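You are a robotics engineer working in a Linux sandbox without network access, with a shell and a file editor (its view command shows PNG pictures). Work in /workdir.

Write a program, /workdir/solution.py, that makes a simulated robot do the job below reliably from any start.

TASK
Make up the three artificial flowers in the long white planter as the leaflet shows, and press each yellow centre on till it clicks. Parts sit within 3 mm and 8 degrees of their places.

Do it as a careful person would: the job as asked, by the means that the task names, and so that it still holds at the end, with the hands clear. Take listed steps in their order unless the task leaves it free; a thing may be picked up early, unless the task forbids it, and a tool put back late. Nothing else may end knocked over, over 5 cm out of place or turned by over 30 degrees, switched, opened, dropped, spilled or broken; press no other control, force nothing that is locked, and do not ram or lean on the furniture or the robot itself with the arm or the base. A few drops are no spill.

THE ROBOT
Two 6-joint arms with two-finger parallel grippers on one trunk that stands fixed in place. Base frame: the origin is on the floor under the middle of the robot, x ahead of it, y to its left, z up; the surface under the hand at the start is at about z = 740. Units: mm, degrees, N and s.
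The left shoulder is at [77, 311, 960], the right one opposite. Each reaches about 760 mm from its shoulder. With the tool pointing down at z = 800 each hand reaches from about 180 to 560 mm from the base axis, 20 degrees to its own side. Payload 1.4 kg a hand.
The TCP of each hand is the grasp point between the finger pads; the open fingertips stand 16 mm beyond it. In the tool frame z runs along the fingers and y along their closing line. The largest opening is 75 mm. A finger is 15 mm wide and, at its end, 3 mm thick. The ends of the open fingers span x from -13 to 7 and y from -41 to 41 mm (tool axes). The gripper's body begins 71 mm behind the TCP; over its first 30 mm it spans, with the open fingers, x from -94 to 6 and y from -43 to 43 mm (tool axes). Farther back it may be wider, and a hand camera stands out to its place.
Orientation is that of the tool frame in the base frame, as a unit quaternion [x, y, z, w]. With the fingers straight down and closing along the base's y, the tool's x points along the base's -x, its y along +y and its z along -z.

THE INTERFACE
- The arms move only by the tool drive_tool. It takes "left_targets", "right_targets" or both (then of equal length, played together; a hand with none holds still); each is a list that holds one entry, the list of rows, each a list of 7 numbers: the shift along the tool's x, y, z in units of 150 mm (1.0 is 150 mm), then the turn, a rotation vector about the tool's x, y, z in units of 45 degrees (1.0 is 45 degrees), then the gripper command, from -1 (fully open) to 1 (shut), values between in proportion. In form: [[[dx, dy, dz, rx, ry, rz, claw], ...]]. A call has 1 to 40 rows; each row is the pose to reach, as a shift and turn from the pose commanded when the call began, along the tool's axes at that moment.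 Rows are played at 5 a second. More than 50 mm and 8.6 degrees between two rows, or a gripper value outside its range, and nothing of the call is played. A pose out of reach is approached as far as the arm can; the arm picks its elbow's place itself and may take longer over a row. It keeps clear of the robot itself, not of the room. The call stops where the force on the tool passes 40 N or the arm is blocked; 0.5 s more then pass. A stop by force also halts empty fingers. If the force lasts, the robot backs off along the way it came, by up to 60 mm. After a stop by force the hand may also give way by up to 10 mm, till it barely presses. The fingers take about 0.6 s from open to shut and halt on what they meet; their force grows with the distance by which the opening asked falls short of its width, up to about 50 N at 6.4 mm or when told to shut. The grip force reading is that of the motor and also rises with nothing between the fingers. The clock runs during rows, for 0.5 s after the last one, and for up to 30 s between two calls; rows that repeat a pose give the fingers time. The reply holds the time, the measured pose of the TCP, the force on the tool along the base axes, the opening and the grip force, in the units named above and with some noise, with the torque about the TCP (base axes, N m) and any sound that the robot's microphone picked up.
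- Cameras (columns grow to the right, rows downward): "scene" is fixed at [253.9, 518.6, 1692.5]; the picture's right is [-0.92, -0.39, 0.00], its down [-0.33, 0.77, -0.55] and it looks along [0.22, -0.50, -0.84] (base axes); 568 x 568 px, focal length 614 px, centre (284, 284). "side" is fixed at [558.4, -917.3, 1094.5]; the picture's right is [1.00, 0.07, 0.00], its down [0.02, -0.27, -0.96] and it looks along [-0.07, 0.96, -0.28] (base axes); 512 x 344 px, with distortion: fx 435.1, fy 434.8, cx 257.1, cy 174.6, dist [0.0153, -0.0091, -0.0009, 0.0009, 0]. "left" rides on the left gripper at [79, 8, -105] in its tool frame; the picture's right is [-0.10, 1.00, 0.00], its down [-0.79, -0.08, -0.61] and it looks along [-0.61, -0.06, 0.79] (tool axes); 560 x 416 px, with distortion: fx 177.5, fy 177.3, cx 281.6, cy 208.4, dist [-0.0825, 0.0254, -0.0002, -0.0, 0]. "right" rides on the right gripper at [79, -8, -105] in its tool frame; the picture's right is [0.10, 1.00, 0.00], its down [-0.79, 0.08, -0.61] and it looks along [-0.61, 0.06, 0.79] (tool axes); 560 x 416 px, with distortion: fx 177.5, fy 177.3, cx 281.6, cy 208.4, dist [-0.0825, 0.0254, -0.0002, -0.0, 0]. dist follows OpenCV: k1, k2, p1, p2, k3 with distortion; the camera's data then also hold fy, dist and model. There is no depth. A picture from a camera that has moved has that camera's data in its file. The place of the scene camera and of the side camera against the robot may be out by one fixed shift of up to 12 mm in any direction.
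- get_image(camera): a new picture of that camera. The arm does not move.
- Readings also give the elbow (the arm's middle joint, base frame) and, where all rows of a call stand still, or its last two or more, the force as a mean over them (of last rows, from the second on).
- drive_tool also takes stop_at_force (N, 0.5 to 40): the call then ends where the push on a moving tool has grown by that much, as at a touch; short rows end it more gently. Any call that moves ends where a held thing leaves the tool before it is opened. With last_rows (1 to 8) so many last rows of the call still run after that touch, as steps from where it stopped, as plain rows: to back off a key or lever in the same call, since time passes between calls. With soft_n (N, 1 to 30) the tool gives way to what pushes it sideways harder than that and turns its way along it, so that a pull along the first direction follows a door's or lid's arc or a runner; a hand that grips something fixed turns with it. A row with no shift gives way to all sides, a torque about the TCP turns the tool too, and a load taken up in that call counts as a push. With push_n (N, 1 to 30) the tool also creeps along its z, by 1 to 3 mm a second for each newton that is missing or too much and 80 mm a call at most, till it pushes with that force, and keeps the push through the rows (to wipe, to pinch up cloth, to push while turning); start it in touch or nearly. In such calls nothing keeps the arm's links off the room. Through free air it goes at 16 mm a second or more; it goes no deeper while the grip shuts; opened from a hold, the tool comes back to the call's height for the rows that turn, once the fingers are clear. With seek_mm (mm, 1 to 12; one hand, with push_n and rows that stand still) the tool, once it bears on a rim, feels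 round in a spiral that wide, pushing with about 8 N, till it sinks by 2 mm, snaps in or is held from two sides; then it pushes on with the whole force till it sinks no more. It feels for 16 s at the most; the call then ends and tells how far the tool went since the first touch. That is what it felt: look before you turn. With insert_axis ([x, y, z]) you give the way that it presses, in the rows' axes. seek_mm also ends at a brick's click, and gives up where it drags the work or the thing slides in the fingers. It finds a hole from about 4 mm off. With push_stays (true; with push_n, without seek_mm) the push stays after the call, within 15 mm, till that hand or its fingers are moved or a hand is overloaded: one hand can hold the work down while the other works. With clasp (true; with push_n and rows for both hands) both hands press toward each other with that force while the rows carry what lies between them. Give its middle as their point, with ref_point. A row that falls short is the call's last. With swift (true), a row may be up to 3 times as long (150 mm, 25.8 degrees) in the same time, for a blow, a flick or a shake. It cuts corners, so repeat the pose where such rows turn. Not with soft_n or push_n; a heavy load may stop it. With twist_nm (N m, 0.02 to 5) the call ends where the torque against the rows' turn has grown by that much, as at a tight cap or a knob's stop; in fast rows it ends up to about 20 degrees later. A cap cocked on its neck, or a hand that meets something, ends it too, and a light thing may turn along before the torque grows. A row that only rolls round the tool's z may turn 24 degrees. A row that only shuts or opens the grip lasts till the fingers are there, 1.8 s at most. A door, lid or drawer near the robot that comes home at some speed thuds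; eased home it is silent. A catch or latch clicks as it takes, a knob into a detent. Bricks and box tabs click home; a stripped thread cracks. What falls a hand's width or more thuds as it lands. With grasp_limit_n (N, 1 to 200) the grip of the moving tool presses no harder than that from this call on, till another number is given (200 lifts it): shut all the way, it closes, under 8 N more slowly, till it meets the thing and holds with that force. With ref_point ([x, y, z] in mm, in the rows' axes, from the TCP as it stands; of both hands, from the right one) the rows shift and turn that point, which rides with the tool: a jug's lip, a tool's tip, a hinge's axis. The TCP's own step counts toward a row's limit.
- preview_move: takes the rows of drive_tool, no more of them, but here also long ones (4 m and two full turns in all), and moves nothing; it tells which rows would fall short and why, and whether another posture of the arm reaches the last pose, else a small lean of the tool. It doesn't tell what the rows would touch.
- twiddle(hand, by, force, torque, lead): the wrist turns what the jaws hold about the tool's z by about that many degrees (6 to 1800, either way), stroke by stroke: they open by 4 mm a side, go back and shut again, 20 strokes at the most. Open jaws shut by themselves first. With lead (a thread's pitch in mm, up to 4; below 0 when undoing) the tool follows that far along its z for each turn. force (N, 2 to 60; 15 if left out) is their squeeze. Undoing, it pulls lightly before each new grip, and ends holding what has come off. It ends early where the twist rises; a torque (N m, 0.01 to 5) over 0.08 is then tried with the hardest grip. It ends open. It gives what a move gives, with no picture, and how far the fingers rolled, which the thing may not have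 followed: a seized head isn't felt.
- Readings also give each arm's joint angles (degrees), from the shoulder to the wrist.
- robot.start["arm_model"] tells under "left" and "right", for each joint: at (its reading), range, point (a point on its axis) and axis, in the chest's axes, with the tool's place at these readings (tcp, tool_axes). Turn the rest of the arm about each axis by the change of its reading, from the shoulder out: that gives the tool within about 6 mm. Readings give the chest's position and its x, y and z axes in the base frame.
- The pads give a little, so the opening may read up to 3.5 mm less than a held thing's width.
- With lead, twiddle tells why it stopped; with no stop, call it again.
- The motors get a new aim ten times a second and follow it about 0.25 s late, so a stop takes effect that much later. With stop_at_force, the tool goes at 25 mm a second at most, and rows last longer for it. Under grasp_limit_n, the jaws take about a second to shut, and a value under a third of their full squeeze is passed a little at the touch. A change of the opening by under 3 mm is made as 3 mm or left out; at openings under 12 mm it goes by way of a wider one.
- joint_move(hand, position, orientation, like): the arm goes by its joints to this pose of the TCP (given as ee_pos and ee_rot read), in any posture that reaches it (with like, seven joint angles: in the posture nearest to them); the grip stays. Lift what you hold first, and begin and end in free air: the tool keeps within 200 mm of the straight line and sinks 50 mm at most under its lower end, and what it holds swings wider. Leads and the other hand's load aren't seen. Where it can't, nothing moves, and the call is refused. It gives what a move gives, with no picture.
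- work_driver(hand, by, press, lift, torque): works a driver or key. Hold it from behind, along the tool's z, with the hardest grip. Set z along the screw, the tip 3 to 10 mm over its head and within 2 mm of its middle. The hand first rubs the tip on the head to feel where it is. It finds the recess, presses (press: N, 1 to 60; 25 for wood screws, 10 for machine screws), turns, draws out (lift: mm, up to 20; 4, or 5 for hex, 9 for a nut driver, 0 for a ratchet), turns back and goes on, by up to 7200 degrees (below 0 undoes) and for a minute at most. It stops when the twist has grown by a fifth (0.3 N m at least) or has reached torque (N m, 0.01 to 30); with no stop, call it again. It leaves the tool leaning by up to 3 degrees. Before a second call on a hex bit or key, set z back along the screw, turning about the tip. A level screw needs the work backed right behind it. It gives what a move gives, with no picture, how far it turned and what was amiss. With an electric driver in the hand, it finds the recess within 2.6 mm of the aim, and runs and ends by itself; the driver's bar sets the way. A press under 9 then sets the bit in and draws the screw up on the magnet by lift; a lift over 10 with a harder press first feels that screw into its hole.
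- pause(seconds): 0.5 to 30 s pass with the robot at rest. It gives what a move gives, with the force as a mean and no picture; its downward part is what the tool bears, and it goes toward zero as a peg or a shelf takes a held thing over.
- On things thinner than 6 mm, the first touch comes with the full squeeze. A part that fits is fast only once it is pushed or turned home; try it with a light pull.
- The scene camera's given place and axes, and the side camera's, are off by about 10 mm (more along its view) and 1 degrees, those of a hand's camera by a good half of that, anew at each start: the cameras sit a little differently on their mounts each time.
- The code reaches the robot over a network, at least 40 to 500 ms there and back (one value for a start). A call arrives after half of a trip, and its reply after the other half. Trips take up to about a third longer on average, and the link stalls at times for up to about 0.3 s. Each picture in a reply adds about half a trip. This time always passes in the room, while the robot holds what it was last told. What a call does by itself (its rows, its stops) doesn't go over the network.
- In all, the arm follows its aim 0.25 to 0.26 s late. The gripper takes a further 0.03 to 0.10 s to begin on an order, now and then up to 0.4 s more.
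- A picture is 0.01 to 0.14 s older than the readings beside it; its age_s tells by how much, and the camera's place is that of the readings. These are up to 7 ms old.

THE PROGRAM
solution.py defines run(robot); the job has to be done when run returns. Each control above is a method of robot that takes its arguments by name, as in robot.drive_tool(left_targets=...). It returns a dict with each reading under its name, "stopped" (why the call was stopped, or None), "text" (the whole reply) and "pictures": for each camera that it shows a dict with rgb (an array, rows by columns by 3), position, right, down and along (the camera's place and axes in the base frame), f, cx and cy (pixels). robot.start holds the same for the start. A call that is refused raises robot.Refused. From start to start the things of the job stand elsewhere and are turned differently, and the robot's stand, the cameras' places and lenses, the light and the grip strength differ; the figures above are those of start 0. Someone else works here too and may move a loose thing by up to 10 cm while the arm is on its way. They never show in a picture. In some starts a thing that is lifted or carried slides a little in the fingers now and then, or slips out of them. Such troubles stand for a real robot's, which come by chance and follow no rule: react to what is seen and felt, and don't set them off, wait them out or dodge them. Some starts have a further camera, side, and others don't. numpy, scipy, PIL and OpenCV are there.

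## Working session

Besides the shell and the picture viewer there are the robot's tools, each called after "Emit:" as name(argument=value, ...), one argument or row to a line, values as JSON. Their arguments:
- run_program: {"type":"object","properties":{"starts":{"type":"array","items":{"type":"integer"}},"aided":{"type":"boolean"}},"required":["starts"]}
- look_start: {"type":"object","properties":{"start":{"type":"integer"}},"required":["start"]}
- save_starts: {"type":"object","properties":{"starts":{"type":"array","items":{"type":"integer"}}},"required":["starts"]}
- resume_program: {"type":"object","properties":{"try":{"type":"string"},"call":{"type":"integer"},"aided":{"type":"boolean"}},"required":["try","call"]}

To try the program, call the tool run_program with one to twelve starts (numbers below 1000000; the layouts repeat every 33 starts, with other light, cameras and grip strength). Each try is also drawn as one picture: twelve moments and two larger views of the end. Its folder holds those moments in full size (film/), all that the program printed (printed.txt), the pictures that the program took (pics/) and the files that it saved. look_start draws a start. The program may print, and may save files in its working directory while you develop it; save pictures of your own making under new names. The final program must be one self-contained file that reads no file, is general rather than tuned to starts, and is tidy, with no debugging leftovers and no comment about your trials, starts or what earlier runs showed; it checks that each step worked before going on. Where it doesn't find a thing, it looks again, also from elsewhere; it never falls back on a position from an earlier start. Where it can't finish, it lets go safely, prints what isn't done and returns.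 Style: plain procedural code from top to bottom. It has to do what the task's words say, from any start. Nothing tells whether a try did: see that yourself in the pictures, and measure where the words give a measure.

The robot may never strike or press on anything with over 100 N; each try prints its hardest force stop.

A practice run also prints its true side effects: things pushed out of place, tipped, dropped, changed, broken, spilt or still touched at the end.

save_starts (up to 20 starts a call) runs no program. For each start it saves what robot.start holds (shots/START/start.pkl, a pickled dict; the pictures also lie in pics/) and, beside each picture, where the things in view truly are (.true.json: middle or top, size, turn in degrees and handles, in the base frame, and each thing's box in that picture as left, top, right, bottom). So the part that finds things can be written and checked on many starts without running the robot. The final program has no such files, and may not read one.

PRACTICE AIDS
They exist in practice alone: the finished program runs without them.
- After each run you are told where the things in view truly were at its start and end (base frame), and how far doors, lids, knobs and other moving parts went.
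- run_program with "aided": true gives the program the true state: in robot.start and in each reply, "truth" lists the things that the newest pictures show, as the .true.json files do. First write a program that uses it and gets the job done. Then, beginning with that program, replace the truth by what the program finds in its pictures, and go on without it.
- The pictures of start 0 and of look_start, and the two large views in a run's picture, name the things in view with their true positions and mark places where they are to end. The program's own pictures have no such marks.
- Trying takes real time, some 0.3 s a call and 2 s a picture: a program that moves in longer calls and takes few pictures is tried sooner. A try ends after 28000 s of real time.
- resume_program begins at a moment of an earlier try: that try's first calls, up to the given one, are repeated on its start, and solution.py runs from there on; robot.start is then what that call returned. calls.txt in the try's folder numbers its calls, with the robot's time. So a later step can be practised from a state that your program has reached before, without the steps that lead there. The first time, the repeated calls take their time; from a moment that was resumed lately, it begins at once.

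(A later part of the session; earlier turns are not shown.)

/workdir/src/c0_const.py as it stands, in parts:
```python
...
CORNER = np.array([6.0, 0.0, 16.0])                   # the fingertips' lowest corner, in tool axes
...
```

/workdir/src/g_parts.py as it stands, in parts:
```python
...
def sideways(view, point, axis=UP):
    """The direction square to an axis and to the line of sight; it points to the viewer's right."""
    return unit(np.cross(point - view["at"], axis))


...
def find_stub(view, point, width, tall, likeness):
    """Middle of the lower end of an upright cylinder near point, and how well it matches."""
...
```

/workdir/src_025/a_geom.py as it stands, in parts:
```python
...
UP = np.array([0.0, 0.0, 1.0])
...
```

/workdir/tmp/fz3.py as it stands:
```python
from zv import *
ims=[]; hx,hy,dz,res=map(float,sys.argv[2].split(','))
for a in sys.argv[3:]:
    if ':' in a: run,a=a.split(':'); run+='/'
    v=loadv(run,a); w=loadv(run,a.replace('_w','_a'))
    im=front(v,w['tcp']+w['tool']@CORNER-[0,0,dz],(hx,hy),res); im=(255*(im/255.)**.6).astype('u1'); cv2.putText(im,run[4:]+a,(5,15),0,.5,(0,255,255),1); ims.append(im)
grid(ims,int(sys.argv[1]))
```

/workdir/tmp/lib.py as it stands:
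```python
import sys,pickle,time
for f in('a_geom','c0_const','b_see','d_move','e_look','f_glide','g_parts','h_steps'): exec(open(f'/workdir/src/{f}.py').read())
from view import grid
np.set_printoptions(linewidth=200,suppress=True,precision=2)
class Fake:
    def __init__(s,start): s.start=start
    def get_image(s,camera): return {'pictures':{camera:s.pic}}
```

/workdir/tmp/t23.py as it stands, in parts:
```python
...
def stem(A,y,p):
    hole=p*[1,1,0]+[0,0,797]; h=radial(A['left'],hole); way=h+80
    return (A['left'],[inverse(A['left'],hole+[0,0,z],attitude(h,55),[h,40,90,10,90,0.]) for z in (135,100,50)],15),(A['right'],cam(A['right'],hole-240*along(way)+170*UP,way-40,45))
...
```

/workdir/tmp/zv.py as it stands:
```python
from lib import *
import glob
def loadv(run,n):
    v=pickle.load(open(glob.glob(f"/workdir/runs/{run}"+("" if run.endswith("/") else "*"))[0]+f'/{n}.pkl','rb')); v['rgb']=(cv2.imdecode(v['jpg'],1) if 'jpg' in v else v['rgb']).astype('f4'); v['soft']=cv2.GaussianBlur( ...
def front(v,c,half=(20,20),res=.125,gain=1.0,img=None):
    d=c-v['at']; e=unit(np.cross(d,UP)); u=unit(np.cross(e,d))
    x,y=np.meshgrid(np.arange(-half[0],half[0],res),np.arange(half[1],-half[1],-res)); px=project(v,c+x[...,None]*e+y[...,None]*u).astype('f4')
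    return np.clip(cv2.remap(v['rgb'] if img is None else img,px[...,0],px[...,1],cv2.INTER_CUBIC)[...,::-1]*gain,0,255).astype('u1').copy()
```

```bash
cd /workdir; cat > tmp/blk.sh <<'E'
awk "/^===== $3/,/^END $3|UNFINISHED/" /workdir/runs/$1_start$2/out.txt | grep -vE "CHECK|locate|=====" | sed 's/ stem(.*//; s/  */ /g; s/\[ /[/g; s/ \]/]/g' | cut -c1-${4:-130}
E
for s in 12 2 27 31 5 9; do bash tmp/blk.sh 030 $s S1 | grep -E "^ [0-9]" | head -3; done; bash tmp/blk.sh 030 1 s0; bash tmp/blk.sh 030 20 C1 | tail -22 | sed 's/stems.*neck/neck/'
```

```text
 1 NOT SEEN stems 0.80 0.51 match 0.46 neck 6.3 0.30 side -3.7 5.5 (542 -60 949 y96 t3)
 2 miss [-9.6 -3.6] h 25.4 twist [-1.9 2.7 -0.] stems 0.82 0.51 match 0.58 neck 6.1 0.28 (542 -60 956 y96 t3)
 3 NOT SEEN stems 0.87 0.47 match 0.41 neck 6.1 1.00 (532 -65 940 y96 t2)
 1 miss [-6.4 -6.2] h 20.9 twist [-1.1 2.9 -0.3] stems 0.87 0.55 match 0.59 neck 10.5 0.31 side 3.1 5.7 (538 -47 949 y139 t2)
 2 NOT SEEN stems 0.90 0.56 match 0.42 neck 10.5 1.00 (532 -52 939 y139 t0)
 3 NOT SEEN stems 0.91 0.56 match 0.41 neck 10.5 1.00 (532 -52 943 y139 t1)
 1 miss [-4.1 -9.9] h 23.8 twist [-1.4 2.5 -0.4] stems 0.74 0.61 match 0.52 neck 3.8 0.20 side 5.8 7.4 (556 -29 948 y87 t2)
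 2 NOT SEEN stems 0.84 0.51 match 0.37 neck 3.8 1.00 (551 -36 936 y87 t1)
 3 NOT SEEN stems 0.79 0.51 match 0.38 neck 3.8 1.00 (551 -36 941 y87 t1)
 1 NOT SEEN stems 0.85 0.56 match 0.5 neck 11.1 0.30 side 1.2 3.6 (558 -42 950 y128 t3)
 2 miss [-6. -2.5] h 30.4 twist [-1. 3.7 0.4] stems 0.78 0.55 match 0.63 neck 6.4 0.24 (558 -42 958 y127 t4)
 3 NOT SEEN stems 0.87 0.52 match 0.43 neck 6.4 1.00 (552 -45 943 y128 t1)
 1 miss [-5.9 1.] h 16.3 twist [-1.5 2.2 -0.2] stems 0.91 0.46 match 0.6 neck 3.8 0.27 side -4.7 -1.2 (542 -59 947 y97 t3)
 2 NOT SEEN stems 0.91 0.40 match 0.42 neck 3.8 1.00 (536 -59 944 y98 t3)
 3 NOT SEEN stems 0.92 0.40 match 0.48 neck 3.8 1.00 (536 -59 945 y98 t3)
 1 miss [-6. -9.4] h 12.2 twist [-1. 2.4 -0.2] stems 0.81 0.49 match 0.61 neck 6.1 0.36 side 6.2 5.2 (526 -55 946 y87 t3)
 2 NOT SEEN stems 0.86 0.48 match 0.51 neck 6.1 1.00 (520 -63 938 y86 t2)
 3 NOT SEEN stems 0.83 0.48 match 0.44 neck 6.1 1.00 (520 -63 945 y86 t2)
 claw 0 5.6 (632 266 819 y99 t0) -> (632 264 820 y99 t1)
 lift 25.0 [-0.2 -0.7 25.5] w 5.6 (632 265 845 y99 t1)
 1 miss [-4.7 1.7] h 11.3 twist [0.7 1.2 -0.] (552 -138 884 y62 t0)
 2 miss [0.1 -1.8] h 7.6 twist [-0.2 -0.1 0.] (547 -135 880 y62 t2)
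 3 miss [-1. 2.] h 9.7 twist [0.6 0.4 -0.] (548 -138 883 y61 t1)
 4 miss [0.4 -0.5] h 8.0 twist [-0. -0.1 0.] (547 -136 881 y61 t2)
 5 miss [-1.5 0.9] h 9.6 twist [0.4 0.5 -0.] (549 -138 882 y61 t1)
 6 miss [1.3 -0.4] h 7.6 twist [-0.1 -0.4 0.] (547 -136 880 y61 t2)
 7 miss [-0.2 -0.5] h 8.2 twist [0.1 0. -0.] (548 -136 881 y62 t2)
 8 miss [-1.3 0.6] h 9.2 twist [0.6 0.5 -0.] (549 -137 882 y62 t1)
 9 miss [0.4 -0.3] h 8.0 twist [0.1 -0.1 0.] (547 -136 881 y61 t2)
 10 miss [-0.9 0.8] h 8.8 twist [0.4 0.3 -0.] (548 -137 882 y61 t1)
 11 miss [-0.9 0.9] h 8.8 twist [0.5 0.4 -0.] (548 -137 882 y61 t1)
 12 miss [1.6 -1.3] h 7.0 twist [-0.1 -0.4 0.] (546 -136 880 y61 t2)
 13 miss [-0.2 0.4] h 8.7 twist [0.3 0.3 -0.] (548 -137 882 y61 t1)
 14 miss [-0.2 0.5] h 8.8 twist [0.3 0.2 -0.] (548 -137 882 y61 t1)
 15 miss [0.7 -0.3] h 8.4 twist [0.2 -0.1 0.] (547 -137 881 y62 t2)
 16 miss [-0.5 0.1] h 9.1 twist [0.4 0.3 -0.] (548 -137 882 y62 t1)
 aligned None
 THREAD s0 None sights 16
UNFINISHED s0 a stem doesn't go into its hole
 dip 27.4 [-0.9 1.1 -27.1] (546 -31 919 y-62 t1)
 THREAD C1 1.67811745747656 sights 4
 5 miss [-1.5 -3.9] h 9.3 twist [-0.1 -0.4 -0.9] neck 4.1 1.00 (546 -31 919 y-62 t1)
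 6 miss [-2.3 -4.1] h 11.6 twist [1.1 -0.2 0.3] neck 4.1 1.00 (545 -35 922 y-63 t1)
 7 miss [-3.7 -5.8] h 11.7 twist [2.2 -0.4 1.6] neck 4.1 1.00 (542 -39 924 y-64 t2)
 8 miss [-2.4 -2.7] h 3.8 twist [-0.1 0.6 -0.1] neck 4.1 1.00 (540 -40 917 y-62 t0)
 dip -5.2 [0.3 0. 3.3] (540 -41 920 y-62 t0)
 9 miss [-2.4 -3.4] h 7.1 twist [0.3 0.8 0.1] neck 4.1 1.00 (539 -41 920 y-63 t0)
 10 miss [-2.4 -3.4] h 7.4 twist [0.5 0.8 0.4] neck 4.1 1.00 (539 -42 921 y-63 t0)
 11 miss [-2.4 -3.5] h 8.6 twist [1. 1. 0.7] neck 4.1 1.00 (540 -43 922 y-63 t1)
 12 miss [-2.2 -3.4] h 9.1 twist [1.2 1. 0.9] neck 4.1 1.00 (540 -43 923 y-63 t1)
 13 miss [-3.2 -4.5] h 9.6 twist [1.3 1.1 1.] neck 4.1 1.00 (540 -44 923 y-63 t1)
 14 miss [-3.3 -4.6] h 10.5 twist [1.7 1.2 1.3] neck 4.1 1.00 (540 -44 925 y-64 t2)
 15 miss [-3.5 -4.8] h 10.4 twist [2.1 1. 1.6] neck 4.1 1.00 (540 -44 925 y-64 t2)
 16 miss [-3.6 -5.1] h 10.6 twist [2.5 0.9 1.9] neck 4.1 1.00 (540 -44 926 y-64 t2)
 17 miss [-1.3 -1.6] h 10.7 twist [-0. 1.5 -0.5] neck 4.1 1.00 (541 -45 925 y-62 t1)
 18 miss [2. 2.3] h 13.4 twist [-0. 1.5 -0.6] neck 4.1 1.00 (541 -45 925 y-62 t1)
 19 miss [1.7 2.1] h 12.9 twist [-0.8 1.7 -1.5] neck 4.1 1.00 (543 -42 924 y-61 t2)
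 20 miss [0.2 1.6] h 12.7 twist [-1.5 2. -2.4] neck 4.1 1.00 (546 -39 923 y-60 t2)
 aligned None
 THREAD C1 None sights 20
UNFINISHED C1 a leaf collar doesn't go down its stem
```

```bash
cd /workdir; ls runs/030_start20 | grep C1_ | tr '\n' ' '; python tmp/fz3.py 5 28,36,14,.18 030_start12:S1_w1 S1_w3 030_start2:S1_w2 030_start27:S1_w2 030_start5:S1_w2 030_start20:C1_a4 C1_w4 C1_a20 C1_w20 030_start5:S1_a2
```

```text
C1_a1.pkl C1_a20.pkl C1_a4.pkl C1_fa.pkl C1_fw.pkl C1_p.pkl C1_w1.pkl C1_w20.pkl C1_w4.pkl 
```

View /workdir/tmp/v.png

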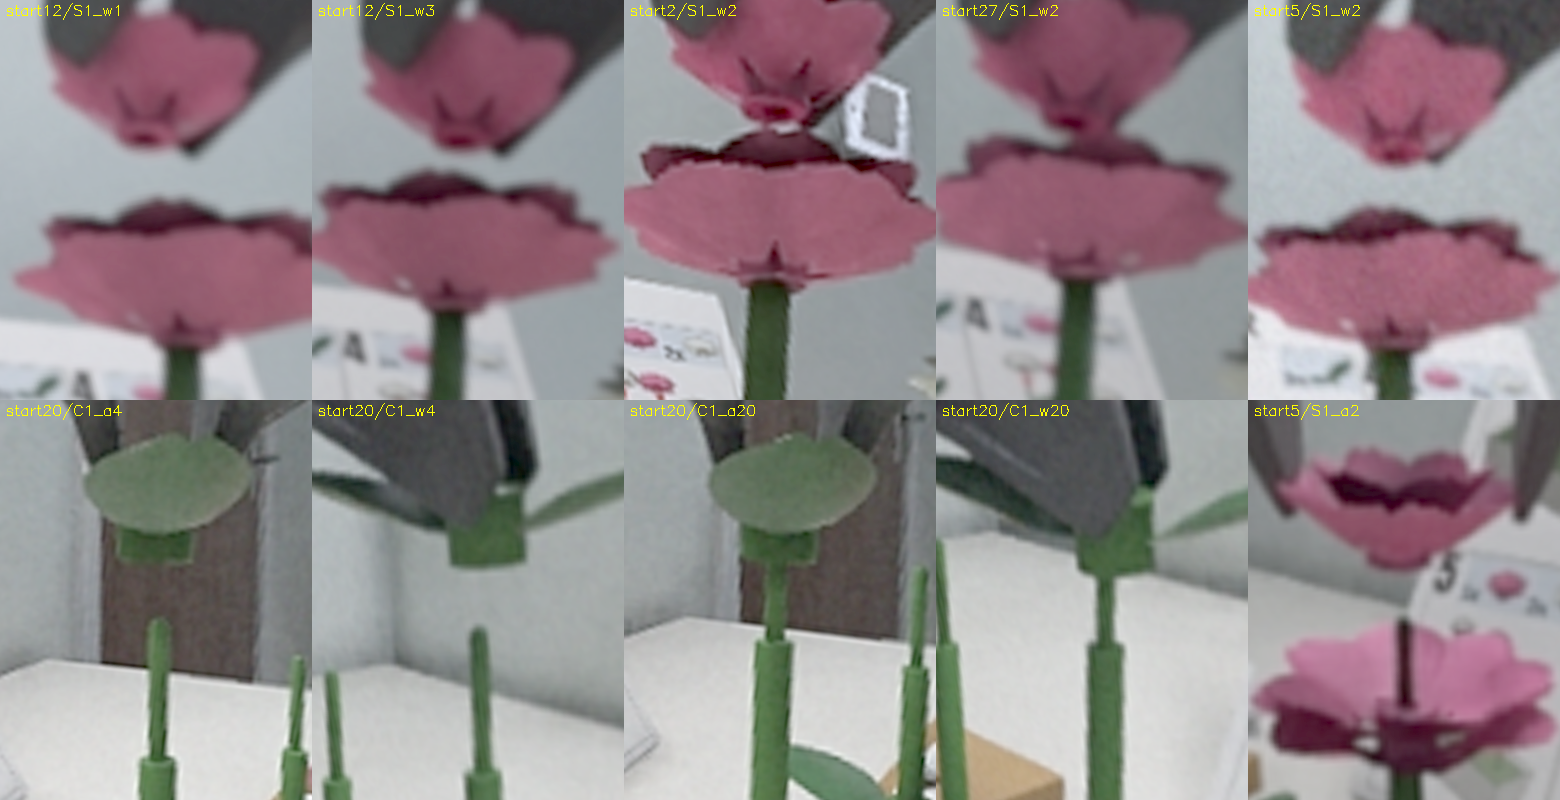

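```bash
cd /workdir/tmp; cat > t30.py <<'E'
from zv import *
import re
for d in sorted(glob.glob('/workdir/runs/0[23]*')):
    run=d.split('/')[-1]
    if run<'029': continue
    o=''
    for f in sorted(glob.glob(d+'/[CY]?_a[0-9]*.pkl')):
        n=f.split('/')[-1][:-4]; a=loadv(run+'/',n); p=a['tcp']+a['tool']@CORNER-9*UP
        q,m=find_stub(a,p,*((13.,3.5,leafy) if n[0]=='C' else (12.,5.,golden)))
        o+=' %s %.1f'%(n[:2] if n.endswith('a1') else '',(q-p)@sideways(a,p))+('(z%.0f)'%(q-p)[2] if n.endswith('a1') else '')
    print(run,o)
E
python t30.py
```

```text
029_start1  C0 0.1(z3)  0.0  0.0 C1 -0.4(z1)  -0.2  -0.2 C2 0.0(z1)  0.1  -0.0
029_start14  C0 -0.1(z0)  -0.0  -0.1 C1 -0.1(z1)  -0.1  -0.0 C2 -0.0(z-2)  0.0  -0.1
029_start2  C0 -0.1(z-2)  0.1  0.1 C1 0.4(z4)  0.3  0.4 C2 0.1(z2)  0.1  0.1
029_start31  C0 0.9(z-2)  1.0  1.0 C1 0.2(z1)  0.2  0.1 C2 0.2(z-0)  0.3  0.4
029_start5  C0 -0.2(z-1)  -0.6  -0.7 C1 0.2(z0)  0.1  0.2 C2 -0.1(z1)  -0.5  -0.2
029_start9  C0 -0.1(z-0)  -0.1  -0.2 C1 -0.2(z1)  -0.2  -0.2
030_start1 
030_start12  C0 -0.4(z3)  -0.2  -0.2 C1 -0.1(z3)  -0.1  -0.1 C2 0.2(z0)  0.2  -0.0
030_start2  C0 -0.1(z-0)  -0.1  -0.1 C1 0.5(z1)  -0.3  -0.4 C2 0.2(z-2)  0.2  0.2
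030_start20  C0 -0.2(z1)  -0.2  -0.2 C1 0.1(z3)  -0.6  -0.1
030_start27  C0 -0.2(z-0)  -0.1  -0.1 C1 -0.1(z1)  -0.1  -0.2 C2 0.5(z1)  0.5  0.3
030_start31  C0 0.4(z1)  0.4  0.4 C1 -0.4(z0)  -0.4  -0.2 C2 0.0(z1)  0.1  0.1
030_start5  C0 0.8(z-2)  0.6  0.4 C1 0.1(z2)  0.0  0.0 C2 0.1(z1)  -0.2  0.0
030_start9  C0 -0.1(z-1)  -0.2  -0.1 C1 -0.5(z0)  -0.2  -0.1 C2 0.1(z1)  0.1  0.1  0.1 Y0 0.3(z-1)  0.2 Y1 -0.3(z0)  -0.3 Y2 0.3(z1)  0.3
```

```bash
cd /workdir && ls && wc -l src/*.py && cat mk.sh && cat src/a_geom.py src/c0_const.py src/b_see.py
```

```text
ck.sh
lib0.py
mk.sh
pics
runs
shots
solution.py
src
src_025
src_old
start0
tmp
  132 src/a_geom.py
   96 src/b_see.py
   45 src/c0_const.py
   63 src/d_move.py
  132 src/e_look.py
  122 src/f_glide.py
  182 src/g_parts.py
  340 src/h_steps.py
  110 src/x_dev.py
 1222 total
#!/bin/bash
cd /workdir; cat src/a_geom.py src/c0_const.py src/b_see.py src/d_move.py src/e_look.py src/f_glide.py src/g_parts.py src/h_steps.py src/x_dev.py > solution.py; cat >> solution.py
import cv2
import numpy as np
from scipy.ndimage import gaussian_filter1d, map_coordinates
from scipy.spatial.transform import Rotation

UP = np.array([0.0, 0.0, 1.0])
DRIVEN = [0, 1, 3, 4, 5, 6]          # the six real joints among the seven readings


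# ---------------------------------------------------------------- geometry

def unit(v):
    return v / np.linalg.norm(v, axis=-1, keepdims=True)


def turn(vector):
    """Rotation matrix of a rotation vector in degrees."""
    return cv2.Rodrigues(np.radians(np.asarray(vector, float)))[0]


def turn_of(matrix):
    return np.degrees(Rotation.from_matrix(matrix).as_rotvec())


def along(yaw):
    return np.array([np.cos(np.radians(yaw)), np.sin(np.radians(yaw)), 0.0])


def bearing(v):
    return np.degrees(np.arctan2(v[1], v[0]))


def wrap(angle, period=360.0):
    return (angle + period / 2) % period - period / 2


def attitude(heading, pitch):
    """Tool axes with level jaws, the fingers raised by pitch from straight down."""
    return turn([0, 0, heading]) @ turn([0, -pitch, 0]) @ np.diag([-1.0, 1.0, -1.0])


def placed(pose, points):
    """Points of a thing that stands at pose (x, y, yaw), in the base frame."""
    return np.asarray(points, float) @ turn([0, 0, pose[2]]).T + [pose[0], pose[1], 0.0]


def forward(arm, q):
    """Tool position, tool axes, and the Jacobians (per degree) of position and turn."""
    model = arm["model"]
    rot, shift, points, axes = np.eye(3), arm["chest"].copy(), [], []
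    for angle, i in zip(q, DRIVEN):
        axis, point = unit(np.array(model["axis"][i])), np.array(model["point"][i])
        points.append(rot @ point + shift)
        axes.append(rot @ axis)
        step = turn(axis * (angle - model["at"][i]))
        shift = shift + rot @ (point - step @ point)
        rot = rot @ step
    tcp = rot @ model["tcp"] + shift
    axes = np.array(axes)
    return tcp, rot @ arm["tool_axes"], np.radians(np.cross(axes, tcp - np.array(points))).T, axes.T


def inverse(arm, tcp, axes, q):
    """Joint angles near q for a tool pose, and by how much they miss it."""
    q = np.array(q, float)
    for _ in range(60):
        at, rot, jp, jr = forward(arm, q)
        miss = np.r_[tcp - at, 3.0 * turn_of(axes @ rot.T)]
        if np.linalg.norm(miss) < 0.003:
            break
        jac = np.vstack([jp, 3.0 * jr])
        step = np.linalg.solve(jac.T @ jac + 0.005 * np.eye(6), jac.T @ miss)
        q = np.clip(q + step * min(1.0, 12.0 / np.abs(step).max()), *arm["limits"].T)
    return q, np.linalg.norm(miss)


# ---------------------------------------------------------------- pictures

def make_view(picture):
    rgb = picture["rgb"].astype(np.float32)
    fy = picture.get("fy", picture["f"])
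    return {"rgb": rgb, "soft": cv2.GaussianBlur(rgb, (0, 0), 0.8),
            "f": np.array([picture["f"], fy]), "c": np.array([picture["cx"], picture["cy"]]),
            "dist": np.array(picture.get("dist", np.zeros(5)), float),
            "at": np.array(picture["position"], float),
            "axes": np.array([picture["right"], picture["down"], picture["along"]], float).T}


def project(view, points):
    """Pixels of base-frame points; points behind or far beside the camera land outside."""
    local = (np.asarray(points, float) - view["at"]) @ view["axes"]
    depth = np.maximum(local[..., 2], 1.0)
    x, y = local[..., 0] / depth, local[..., 1] / depth
    k1, k2, p1, p2, k3 = view["dist"]
    r2 = np.minimum(x * x + y * y, 9.0)
    gain = 1 + r2 * (k1 + r2 * (k2 + r2 * k3))
    u = x * gain + 2 * p1 * x * y + p2 * (r2 + 2 * x * x)
    v = y * gain + 2 * p2 * x * y + p1 * (r2 + 2 * y * y)
    pixels = np.stack([u, v], -1) * view["f"] + view["c"]
    return np.where(local[..., 2:] > 1.0, pixels, -1e4)


def rays(view, pixels):
    """Unit directions, in the base frame, through pixels."""
    (fx, fy), (cx, cy) = view["f"], view["c"]
    matrix = np.array([[fx, 0, cx], [0, fy, cy], [0, 0, 1.0]])
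    flat = cv2.undistortPointsIter(np.asarray(pixels, float).reshape(-1, 1, 2), matrix, view["dist"],
                                   None, None, (cv2.TERM_CRITERIA_COUNT, 25, 0))[:, 0]
    out = unit(np.c_[flat, np.ones(len(flat))] @ view["axes"].T)
    return out.reshape(np.shape(pixels)[:-1] + (3,))


def on_level(view, pixels, z):
    way = rays(view, pixels)
    return view["at"] + way * ((z - view["at"][2]) / way[..., 2:])


def in_picture(view, pixels, margin=3):
    height, width = view["rgb"].shape[:2]
    return ((pixels >= margin) & (pixels <= [width - 1 - margin, height - 1 - margin])).all(-1)


def sample(image, pixels):
    where = [pixels[..., 1], pixels[..., 0]]
    if image.ndim == 2:
        return map_coordinates(image, where, order=1, mode="nearest")
    return np.stack([map_coordinates(image[..., k], where, order=1, mode="nearest")
                     for k in range(image.shape[2])], -1)


def ramp(x, low, high):
    return np.clip((x - low) / (high - low), 0.0, 1.0)


# ---------------------------------------------------------------- the things and the robot

TABLE_Z, RIM_Z, FOAM_Z, CRUISE_Z = 740.0, 801.0, 797.0, 975.0
THINGS = {
    "planter": {"half": [98.0, 28.6], "rim": [102.2, 32.15], "top": FOAM_Z, "colour": "green",
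                "yaw": -90, "side": (-350, 300), "shows": 0.42},
    "stem board": {"half": [100.0, 105.0], "top": 762.0, "colour": "wood", "yaw": 0, "side": (0, 650), "shows": 0.42},
    "ring board": {"half": [85.0, 105.0], "top": 748.0, "colour": "wood", "yaw": 0, "side": (-650, -30), "shows": 0.3},
}
SPACING = 70.0                                        # between the holes of the planter and the pegs of a board
SUNK = [43.5, 23.5, 43.5]                             # depths of the planter's holes, from right to left
LEAVES = [90.0, 35.0, 90.0]                           # the leaflet's angles between leaves and planter
BEAD, NECK, STEM = 78.0, 125.0, 151.0                 # heights on a stem: its bead, the start of its pin, its tip
BAR, PIN = 7.0, 3.0                                   # thickness of a stem and of its pin
HUB, LIP = 5.7, 1.5                                   # radius of a ring's hub, and how far it stands out below

# x: the row on the board; grip: the fingertips' height on the board; stub: how far the part hangs below them
COLLAR = {"name": "leaf collar", "board": "stem board", "x": -10.0, "grip": 771.0, "stub": 9.0, "pitch": 55,
          "opening": 30, "width": 12.5, "squeeze": 25}
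CENTRE = {"name": "centre", "board": "stem board", "x": -78.0, "grip": 771.0, "stub": 9.0, "pitch": 55,
          "opening": 30, "width": 10.9, "squeeze": 200}
LARGE = {"name": "large ring", "board": "ring board", "x": 42.5, "grip": 753.0, "stub": 5.0, "pitch": 45,
         "opening": 66, "width": 55.4, "squeeze": 25, "heading": 125, "pink": -1, "onto": 23.0, "petals": 7}
SMALL = {"name": "small ring", "board": "ring board", "x": -42.5, "grip": 754.0, "stub": 6.0, "pitch": 45,
         "opening": 52, "width": 37.6, "squeeze": 25, "heading": 120, "pink": 1, "onto": 10.0, "petals": 6}

CORNER = np.array([6.0, 0.0, 16.0])                   # the fingertips' lowest corner, in tool axes
BAND = np.array([0.45, 1.7, 1.1, 1.2, 0.9, 0.8])      # degrees by which friction lets a joint trail
SAG = np.array([0.0, 0.3, 0.15, 0.1, 0.0, 0.0])       # degrees by which a joint rests past its command
LEAD = np.array([BAND - SAG, -BAND - SAG])            # degrees by which a command has to lead, up and down
KICK = np.array([1.3, 1.3, 1.3, 1.55, 1.25, 1.3])     # bands by which a pulse has to lead to move a joint
GIVE = 0.46                                           # share of the rest of a pulse that the joint follows
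STIFFNESS = np.array([80.0, 80, 80, 10, 10, 10])      # N m a radian
SHOULDER = np.eye(6)[1]

# An arm's state: what its readings miss, where its camera sits and where the things stand.
OFFSET, DRIFT, MOUNT, LEAN = slice(0, 6), slice(6, 12), slice(12, 15), slice(15, 18)
POSE = {"planter": slice(18, 21), "stem board": slice(21, 24), "ring board": slice(24, 27)}
SPREAD = np.r_[0.1, 1.5, 1.5, 3, 2, 3, [0.35] * 6, 7, 5, 8, 0.5, 0.5, 0.5, [25, 25, 8] * 3]


class Unfinished(Exception):
    """The job can't go on."""




def balance(view, white):
    """Takes the camera's colour cast out and adds how green, wooden and so on each pixel is."""
    for key in ("rgb", "soft"):
        view[key] = view[key] * (white.mean() / white).astype(np.float32)
    r, g, b = np.moveaxis(view["soft"], -1, 0)
    warm = (r - b) / (r + 8)
    view["green"] = ramp((g - np.maximum(r, b)) / (g + 8), 0.05, 0.16)
    view["pink"] = ramp((r - g) / (r + 8), 0.3, 0.42) * ramp((b - g) / (r + 8), 0.0, 0.08)
    view["wood"] = (ramp(warm, 0.12, 0.22) * ramp((r - g) / (r + 8), 0.03, 0.1) * ramp(r, 35, 55)
                    * ramp((g - b) / (g + 8), 0.03, 0.1) * ramp((g - b) / (g + 8), 0.62, 0.52))


def golden(colour):
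    """How much a colour is like the yellow of the centres."""
    r, g, b = np.moveaxis(colour, -1, 0)
    return ramp((g - b) / (g + 8), 0.35, 0.6) * ramp((r - g) / (r + 8), -0.05, 0.03)


def outline(kind, pose, eye):
    """Points round a thing's coloured face as seen from eye, with their outward directions."""
    thing = THINGS[kind]
    eye = turn([0, 0, -pose[2]]) @ (eye - [pose[0], pose[1], 0.0])
    sides = [(0, 1), (1, 1), (0, -1), (1, -1)]
    reach, level = [], []
    for axis, sign in sides:
        half, z = thing["half"][axis], thing["top"]
        if kind == "planter":
            rim = thing["rim"][axis]
            half = min(half, rim + (rim - sign * eye[axis]) * (RIM_Z - z) / max(eye[2] - RIM_Z, 5.0))
        elif sign * eye[axis] > half:
            z = TABLE_Z
        reach.append(half)
        level.append(z)
    points, outward = [], []
    for k, (axis, sign) in enumerate(sides):
        low, high = -reach[3 - axis] + 5, reach[1 - axis] - 5
        side = np.zeros((max(int((high - low) / 4), 2), 3))
        side[:, axis], side[:, 2] = sign * reach[k], level[k]
        side[:, 1 - axis] = np.linspace(low, high, len(side))
        points.append(side)
        outward.append(np.tile(sign * np.eye(3)[axis], (len(side), 1)))
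    return np.vstack(points), np.vstack(outward)


def peak(values, allowed=True):
    """Index, with its fraction, and height of the highest allowed value in each row."""
    k = np.clip(np.where(allowed, values, -np.inf).argmax(1), 1, values.shape[1] - 2)
    a, b, c = (values[np.arange(len(k)), k + d] for d in (-1, 0, 1))
    return k + np.clip(0.5 * (a - c) / np.minimum(a - 2 * b + c, -1e-6), -1, 1), b


def find_outline(view, kind, pose, reach):
    """Where the outline's points really are in the picture: (points, pixels, normals)."""
    points, outward = outline(kind, pose, view["at"])
    pixels = project(view, placed(pose, points))
    tangent = unit(project(view, placed(pose, points + np.cross(UP, outward))) - pixels + 1e-9)
    normal = np.c_[tangent[:, 1], -tangent[:, 0]]
    normal *= np.sign(((project(view, placed(pose, points + outward)) - pixels) * normal).sum(1))[:, None]
    steps = np.arange(-reach - 2, reach + 2.01, 0.5)
    line = pixels[:, None] + steps[:, None] * normal[:, None]
    colour = sample(view[THINGS[kind]["colour"]], line)
    blue = sample(view["soft"][..., 2], line)
    inside, outside = slice(0, -8), slice(8, None)
    fits = colour[:, inside] * (1 - colour[:, outside]) * ramp(blue[:, outside] / (blue[:, inside] + 5), 1.1, 1.4)
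    rise = blue[:, 5:-3] - blue[:, 3:-5]
    if reach > 4:
        fits *= fits[:, ::-1].cumsum(1)[:, ::-1] < 9
    index, strength = peak(rise * (gaussian_filter1d(fits, 1.5, axis=1) if reach > 3 else fits.max(1)[:, None]))
    found = pixels + (index * 0.5 - reach)[:, None] * normal
    good = (strength > 4) & (fits.max(1) > 0.4) & in_picture(view, found, 5) & (index > 0.5) & (index < 4 * reach - 0.5)
    return points[good], (found - 0.24 * normal)[good], normal[good], int(in_picture(view, pixels, 5).sum())


def search(view, kind):
    """Best match (x, y, yaw) of a thing's coloured face anywhere on the table, and its score."""
    thing, cell = THINGS[kind], 4.0
    xs, ys = np.arange(250, 860, cell), np.arange(*thing["side"], cell)
    grid = np.stack([*np.meshgrid(xs, ys, indexing="ij"), np.full((len(xs), len(ys)), thing["top"])], -1)
    pixels = project(view, grid)
    seen = in_picture(view, pixels)
    value = (sample(view[thing["colour"]], pixels) * seen).astype(np.float32)
    offsets = np.stack(np.meshgrid(*[np.arange(-44, 45) * cell] * 2, indexing="ij"), -1)
    best = (-1.0, None)
    for yaw in np.arange(-45, 46, 5.0) + thing["yaw"]:
        beyond = (np.abs(offsets @ turn([0, 0, yaw])[:2, :2]) - thing["half"]).max(-1)
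        face, band = beyond < 0, (beyond > 4) & (beyond < 28)
        score = cv2.filter2D(value, -1, (face / face.sum() - band / band.sum()).astype(np.float32),
                             borderType=cv2.BORDER_CONSTANT)
        i, j = np.unravel_index(score.argmax(), score.shape)
        if score[i, j] > best[0]:
            best = (score[i, j], np.array([xs[i], ys[j], yaw]))
    return best[1], best[0]
```

```bash
cd /workdir && cat src/d_move.py src/e_look.py
```

```text
# ---------------------------------------------------------------- moving an arm

def read(arm, reply):
    """Takes an arm's readings from a reply."""
    hand = arm["hand"]
    axes = Rotation.from_quat(reply[hand + "_ee_rot"]).as_matrix()
    rough = np.array(reply[hand + "_joint angles"], float)[DRIVEN]
    arm["q"] = inverse(arm, np.array(reply[hand + "_ee_pos"], float), axes, rough)[0]
    arm["width"] = reply[hand + "_width"]
    arm["force"] = np.array(reply[hand + "_ft_force"], float)


def make_arm(robot, hand):
    model = robot.start["arm_model"][hand]
    arm = {"robot": robot, "hand": hand, "model": model, "side": 1 if hand == "left" else -1,
           "chest": np.array(robot.start["chest position"], float),
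           "tool_axes": Rotation.from_matrix(np.array(model["tool_axes"]).T).as_matrix(),
           "limits": np.array([model["range"][i] for i in DRIVEN], float), "claw": -1.0,
           "lead": LEAD.copy(), "kick": np.array([KICK, KICK])}
    read(arm, robot.start)
    arm["command"] = arm["q"].copy()
    view, (tcp, axes) = make_view(robot.start["pictures"][hand]), forward(arm, arm["q"])[:2]
    arm["eye"] = (view["at"] - tcp) @ axes
    arm["eye_axes"] = Rotation.from_matrix(axes.T @ view["axes"]).as_matrix()
    arm["state"], arm["cov"], arm["found"] = np.zeros(len(SPREAD)), np.diag(SPREAD ** 2), set()
    return arm


def play(arm, commands, **options):
    """Sends joint commands as rows; steps that are too long for one row are split."""
    poses = [forward(arm, arm["command"])[:2]]
    steps, stride = [arm["command"]], 3 if options.get("swift") else 1
    for command in commands:
        at, axes = forward(arm, command)[:2]
        length = max(np.linalg.norm(at - poses[-1][0]) / 46, np.linalg.norm(turn_of(axes @ poses[-1][1].T)) / 8)
        count = int(length / stride) + 1
        for q in np.linspace(steps[-1], command, count + 1)[1:]:
            steps.append(q)
            poses.append(forward(arm, q)[:2])
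    for first in range(0, len(steps) - 1, 40):
        origin, frame = poses[first]
        rows = [[*map(float, (at - origin) @ frame / 150), *map(float, turn_of(frame.T @ axes) / 45), arm["claw"]]
                for at, axes in poses[first + 1:first + 41]]
        reply = arm["robot"].drive_tool(**{arm["hand"] + "_targets": [rows]}, **options)
        read(arm, reply)
        arm["command"] = steps[first + len(rows)]
        if reply["stopped"]:
            anchor(arm, arm["q"] - SAG)
            break
    return reply


def anchor(arm, q):
    """Sets the command anew, in absolute terms."""
    at, axes = forward(arm, q)[:2]
    reply = arm["robot"].joint_move(hand=arm["hand"], position=at.tolist(),
                                    orientation=Rotation.from_matrix(axes).as_quat().tolist(),
                                    like=np.insert(q, 2, 0.0).tolist())
    read(arm, reply)
    arm["command"] = np.array(q, float)
    return reply


# ---------------------------------------------------------------- knowing where things are

def tool_of(arm, q=None, state=None):
    """True position and axes of the tool at joint readings q."""
    q, state = arm["q"] if q is None else q, arm["state"] if state is None else state
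    return forward(arm, q + state[OFFSET] + state[DRIFT])[:2]


def aimed(arm, view, state=None):
    """The view with the camera where the arm's state puts it."""
    state = arm["state"] if state is None else state
    tcp, axes = tool_of(arm, view["q"], state)
    return dict(view, tcp=tcp, tool=axes, at=tcp + axes @ (arm["eye"] + state[MOUNT]),
                axes=axes @ turn(state[LEAN]) @ arm["eye_axes"])


def photo(arm):
    view = make_view(arm["robot"].get_image(camera=arm["hand"])["pictures"][arm["hand"]])
    axes = view["axes"] @ arm["eye_axes"].T
    view["q"] = inverse(arm, view["at"] - axes @ arm["eye"], axes, arm["q"])[0]
    if "white" in arm:
        balance(view, arm["white"])
    return aimed(arm, view)


def improve(prior, cov, state, misses, noise, outlier):
    """A few robust Gauss-Newton steps on an arm's state; returns it with its covariance."""
    known = np.linalg.inv(cov)
    for _ in range(3):
        miss = misses(state)
        jac = np.array([(misses(state + step) - miss) / 0.01 for step in 0.01 * np.eye(len(state))]).T
        weight = 1 / (1 + (miss / outlier) ** 2) / noise ** 2
        normal = known + jac.T @ (jac * weight[:, None])
        state = state - np.linalg.solve(normal, known @ (state - prior) + jac.T @ (weight * miss))
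    return state, np.linalg.inv(normal)


def loosen(cov, part, spread):
    """The covariance with one part of the state taken as unknown again."""
    cov = cov.copy()
    cov[part, :], cov[:, part] = 0.0, 0.0
    cov[part, part] = np.diag(np.square(spread))
    return cov


def fit_outline(arm, view, kind, prior, cov, reaches):
    """The arm's state fitted to a thing's outline, and the share of that outline that agrees."""
    state = prior
    for reach in reaches:
        points, found, normal, total = find_outline(aimed(arm, view, state), kind, state[POSE[kind]], reach)
        if len(points) < 25:
            return prior, cov, 0.0

        def misses(x):
            return ((project(aimed(arm, view, x), placed(x[POSE[kind]], points)) - found) * normal).sum(1)

        state, fitted = improve(prior, cov, state, misses, *[max(reach / 3, 0.7)] * 2)
    return state, fitted, (np.abs(misses(state)) < 0.9).sum() / total


def locate(arm, view, kind):
    """Finds a thing in a view, near its last place or else anywhere; tells whether it did."""
    prior, cov = arm["state"].copy(), loosen(arm["cov"], DRIFT, SPREAD[DRIFT])
    prior[DRIFT], part, share = 0.0, POSE[kind], 0.0
    if kind in arm["found"]:
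        cov[part, part] += np.diag([4.0, 4.0, 1.0]) ** 2
        state, fitted, share = fit_outline(arm, view, kind, prior, cov, (12, 7, 4, 2))
    if share < 0.6:
        prior[part], score = search(aimed(arm, view, prior), kind)
        cov = loosen(cov, part, SPREAD[part])
        prior[part] = fit_outline(arm, view, kind, prior, cov, (24, 16, 12))[0][part]
        prior[part.stop - 1] = THINGS[kind]["yaw"] + wrap(prior[part.stop - 1] - THINGS[kind]["yaw"], 90)
        again = fit_outline(arm, view, kind, prior, cov, (20, 12, 7, 4, 2))
        if score > 0.25 and again[2] > share + 0.05:
            state, fitted, share = again
    if share < THINGS[kind]["shows"]:
        return False
    arm["state"], arm["cov"] = state, fitted
    arm["found"].add(kind)
    arm["share"] = share
    return True


def find_fingertips(view):
    """Pixels of the two fingertips, which have to stand out against the bare table."""
    soft = view["soft"]
    grey = soft.mean(2)
    cx, cy = np.round(view["c"]).astype(int)
    body = np.median(grey[-50:-5, cx - 15:cx + 15])
    bright = np.percentile(grey[cy - 90:cy, cx - 90:cx + 90], 80)
    dark = (grey < body + 0.3 * (bright - body)) & (soft.max(2) - soft.min(2) < 0.3 * grey + 3)
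    dark[:cy - 60], dark[:, :cx - 110], dark[:, cx + 110:] = False, False, False
    labels = cv2.connectedComponents(cv2.morphologyEx(dark.astype(np.uint8), cv2.MORPH_OPEN, np.ones((3, 3))))[1]
    hand = labels == np.bincount(labels[-50:-5, cx - 15:cx + 15].ravel(), minlength=2)[1:].argmax() + 1
    ys, xs = np.nonzero(hand)
    tips = []
    for side in (xs < cx, xs >= cx):
        if not side.any():
            return None
        y = ys[side].min()
        x = int(xs[side][ys[side] <= y + 1].mean())
        rows, columns = np.arange(y + 2, y + 12), np.arange(x - 14, x + 15)
        patch = grey[rows][:, columns]
        weight = ramp(patch, np.percentile(patch, 75) * 0.8, np.percentile(patch, 75) * 0.55)
        middle = np.polyfit(rows, (weight * columns).sum(1) / (weight.sum(1) + 1e-6), 1)
        down = np.arange(y + 4, y - 7, -0.25)
        profile = sample(grey, np.c_[np.polyval(middle, down), down])
        half = (profile[0] + np.median(profile[-8:])) / 2
        k = max(np.argmax(profile > half), 1)
        row = np.interp(half, profile[k - 1:k + 1], down[k - 1:k + 1])
        tips.append([np.polyval(middle, row), row])
    return np.array(tips)


def fit_mount(arm, view):
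    """Tells the camera's true place on the hand from the open fingertips."""
    found = find_fingertips(view)
    if found is None:
        return False
    tips = np.array([[5.0, side * (arm["width"] + 3.5) / 2, 16.0] for side in (-1, 1)])

    def misses(x):
        seen = aimed(arm, view, x)
        return (project(seen, seen["tcp"] + tips @ seen["tool"].T) - found).ravel()

    state, cov = improve(arm["state"], arm["cov"], arm["state"], misses, 0.5, np.inf)
    if np.abs(misses(state)).max() > 1.5 or np.abs(state[MOUNT]).max() > 30:
        return False
    arm["state"], arm["cov"] = state, cov
    return True
```

```bash
cd /workdir && cat src/f_glide.py
```

```text
# ---------------------------------------------------------------- moving against the joints' friction

def solve(arm, tcp, axes, q):
    """The joint readings at which the tool truly has a pose, and by how much they miss it."""
    offset = arm["state"][OFFSET] + arm["state"][DRIFT]
    q, miss = inverse(arm, np.asarray(tcp, float), axes, q + offset)
    return q - offset, miss


def led(arm, q, way):
    """The command that brings joints to q when they move up (way 1), down (-1) or rest (0)."""
    up, down = arm["lead"]
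    return q + (up + down) / 2 + way * (up - down) / 2


def follow(arm, path, free=True, **options):
    """Takes the joints through a list of readings and lets them rest; in free air it learns their friction."""
    steps = np.diff([arm["q"], *path], axis=0)
    way = np.clip(steps / 0.02, -1, 1) * (np.abs(steps).sum(0) > 0.15)
    commands = list(led(arm, path, way))
    reply = play(arm, commands + [commands[-1]] * 2 + [led(arm, path[-1], 0)], **options)
    if free and not reply["stopped"]:
        for side, sign in enumerate((1, -1)):
            sure = (way[-3:] * sign > 0.99).all(0) & (steps[-6:].sum(0) * sign > 1.0)
            arm["lead"][side] += 0.3 * sure * np.clip(path[-1] - arm["q"], -0.6, 0.6)
        arm["lead"] = np.clip(arm["lead"], LEAD - 0.6, LEAD + 0.6)
    return reply


def line(arm, poses, speed):
    """Joint readings, a row apart, along straight lines through poses (tcp, axes)."""
    (at, now), path = tool_of(arm), [arm["q"]]
    for k, (tcp, axes) in enumerate(poses):
        twist = turn_of(axes @ now.T)
        count = int(np.ceil(max(np.linalg.norm(tcp - at), 4 * np.linalg.norm(twist), 0.1) / (speed * 0.2)))
        shares = np.arange(1, count + 1) / count
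        if k == len(poses) - 1 and speed > 60:
            shares = np.r_[shares[:-1], 1 - 0.45 / count, 1 - 0.12 / count, 1]
        for share in shares:
            path.append(solve(arm, at + share * (tcp - at), turn(share * twist) @ now, path[-1])[0])
        at, now = np.asarray(tcp, float), axes
    return np.array(path[1:])


def glide(arm, *poses, speed=160.0, **options):
    return follow(arm, line(arm, poses, speed), **options)


def set_claw(arm, opening, **options):
    arm["claw"] = float(1 - opening / 37.5)
    return play(arm, [arm["command"]] * 2, **options)


def radial(arm, point):
    """The heading at which the wrist stays straight."""
    return bearing(np.asarray(point)[:2] - arm["model"]["point"][0][:2])


def levers(arm, point):
    """How far a point that rides with the tool goes for a degree of each joint."""
    tcp, _, shifts, turns = forward(arm, arm["q"] + arm["state"][OFFSET] + arm["state"][DRIFT])
    return shifts + np.radians(np.cross(turns.T, point - tcp)).T


def nudge(arm, step):
    """Moves joints by a fraction of a degree with one short pulse, which gets past their friction."""
    way = np.sign(step) * (np.abs(step) > 0.03)
    kick = np.where(way > 0, *arm["kick"])
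    return play(arm, [led(arm, arm["q"] + way * np.abs(step) / GIVE, way * kick), led(arm, arm["q"] + step, 0)])


def dip(arm, depth, speed=15.0):
    """Lowers the tool by the shoulder alone, so that the other joints stay as they are."""
    def command(angle, way):
        return np.where(SHOULDER, led(arm, angle, way), arm["command"])

    lever, way = -levers(arm, corner(arm))[2, 1], np.sign(depth)
    angles = np.linspace(0, depth / lever, int(abs(depth) / speed / 0.2) + 2) + arm["q"][1]
    play(arm, [command(angle, way) for angle in (*angles, angles[-1])])
    short = (angles[-1] - arm["q"][1]) * way * lever
    if short > 2.5:
        play(arm, [command(angles[-1] + way * min(short, 7) / lever * share, way) for share in (0.5, 1, 1)])
    play(arm, [command(arm["q"][1], 0)])


def corner(arm):
    tcp, axes = tool_of(arm)
    return tcp + axes @ CORNER


def tips_at(point, heading, pitch):
    """The tool pose that has the fingertips' lowest corner at point."""
    axes = attitude(heading, pitch)
    return point - axes @ CORNER, axes


def eye_at(arm, point, heading, pitch):
    """The tool pose that has the hand's camera at point."""
    axes = attitude(heading, pitch)
    return point - axes @ (arm["eye"] + arm["state"][MOUNT]), axes


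def lift(arm, height, speed=50.0):
    """Moves the tool straight up, or down, while it may be touching something."""
    tcp, axes = tool_of(arm)
    return glide(arm, (tcp + height * UP, axes), speed=speed, free=False)


def travel(arm, pose):
    """Goes to a pose, over the tops of the flowers unless it is close by."""
    here = tool_of(arm)
    if np.linalg.norm((pose[0] - here[0])[:2]) < 40:
        return glide(arm, pose)
    high = [(np.r_[tcp[:2], CRUISE_Z], axes) for tcp, axes in (here, pose) if tcp[2] < CRUISE_Z - 5]
    return glide(arm, *high, pose)


def push(arm, force):
    """The command that makes the fingertips press straight down with that force where they are."""
    return led(arm, arm["q"], 0) - np.degrees(np.degrees(levers(arm, corner(arm))[2]) / 1000 * force / STIFFNESS)
```

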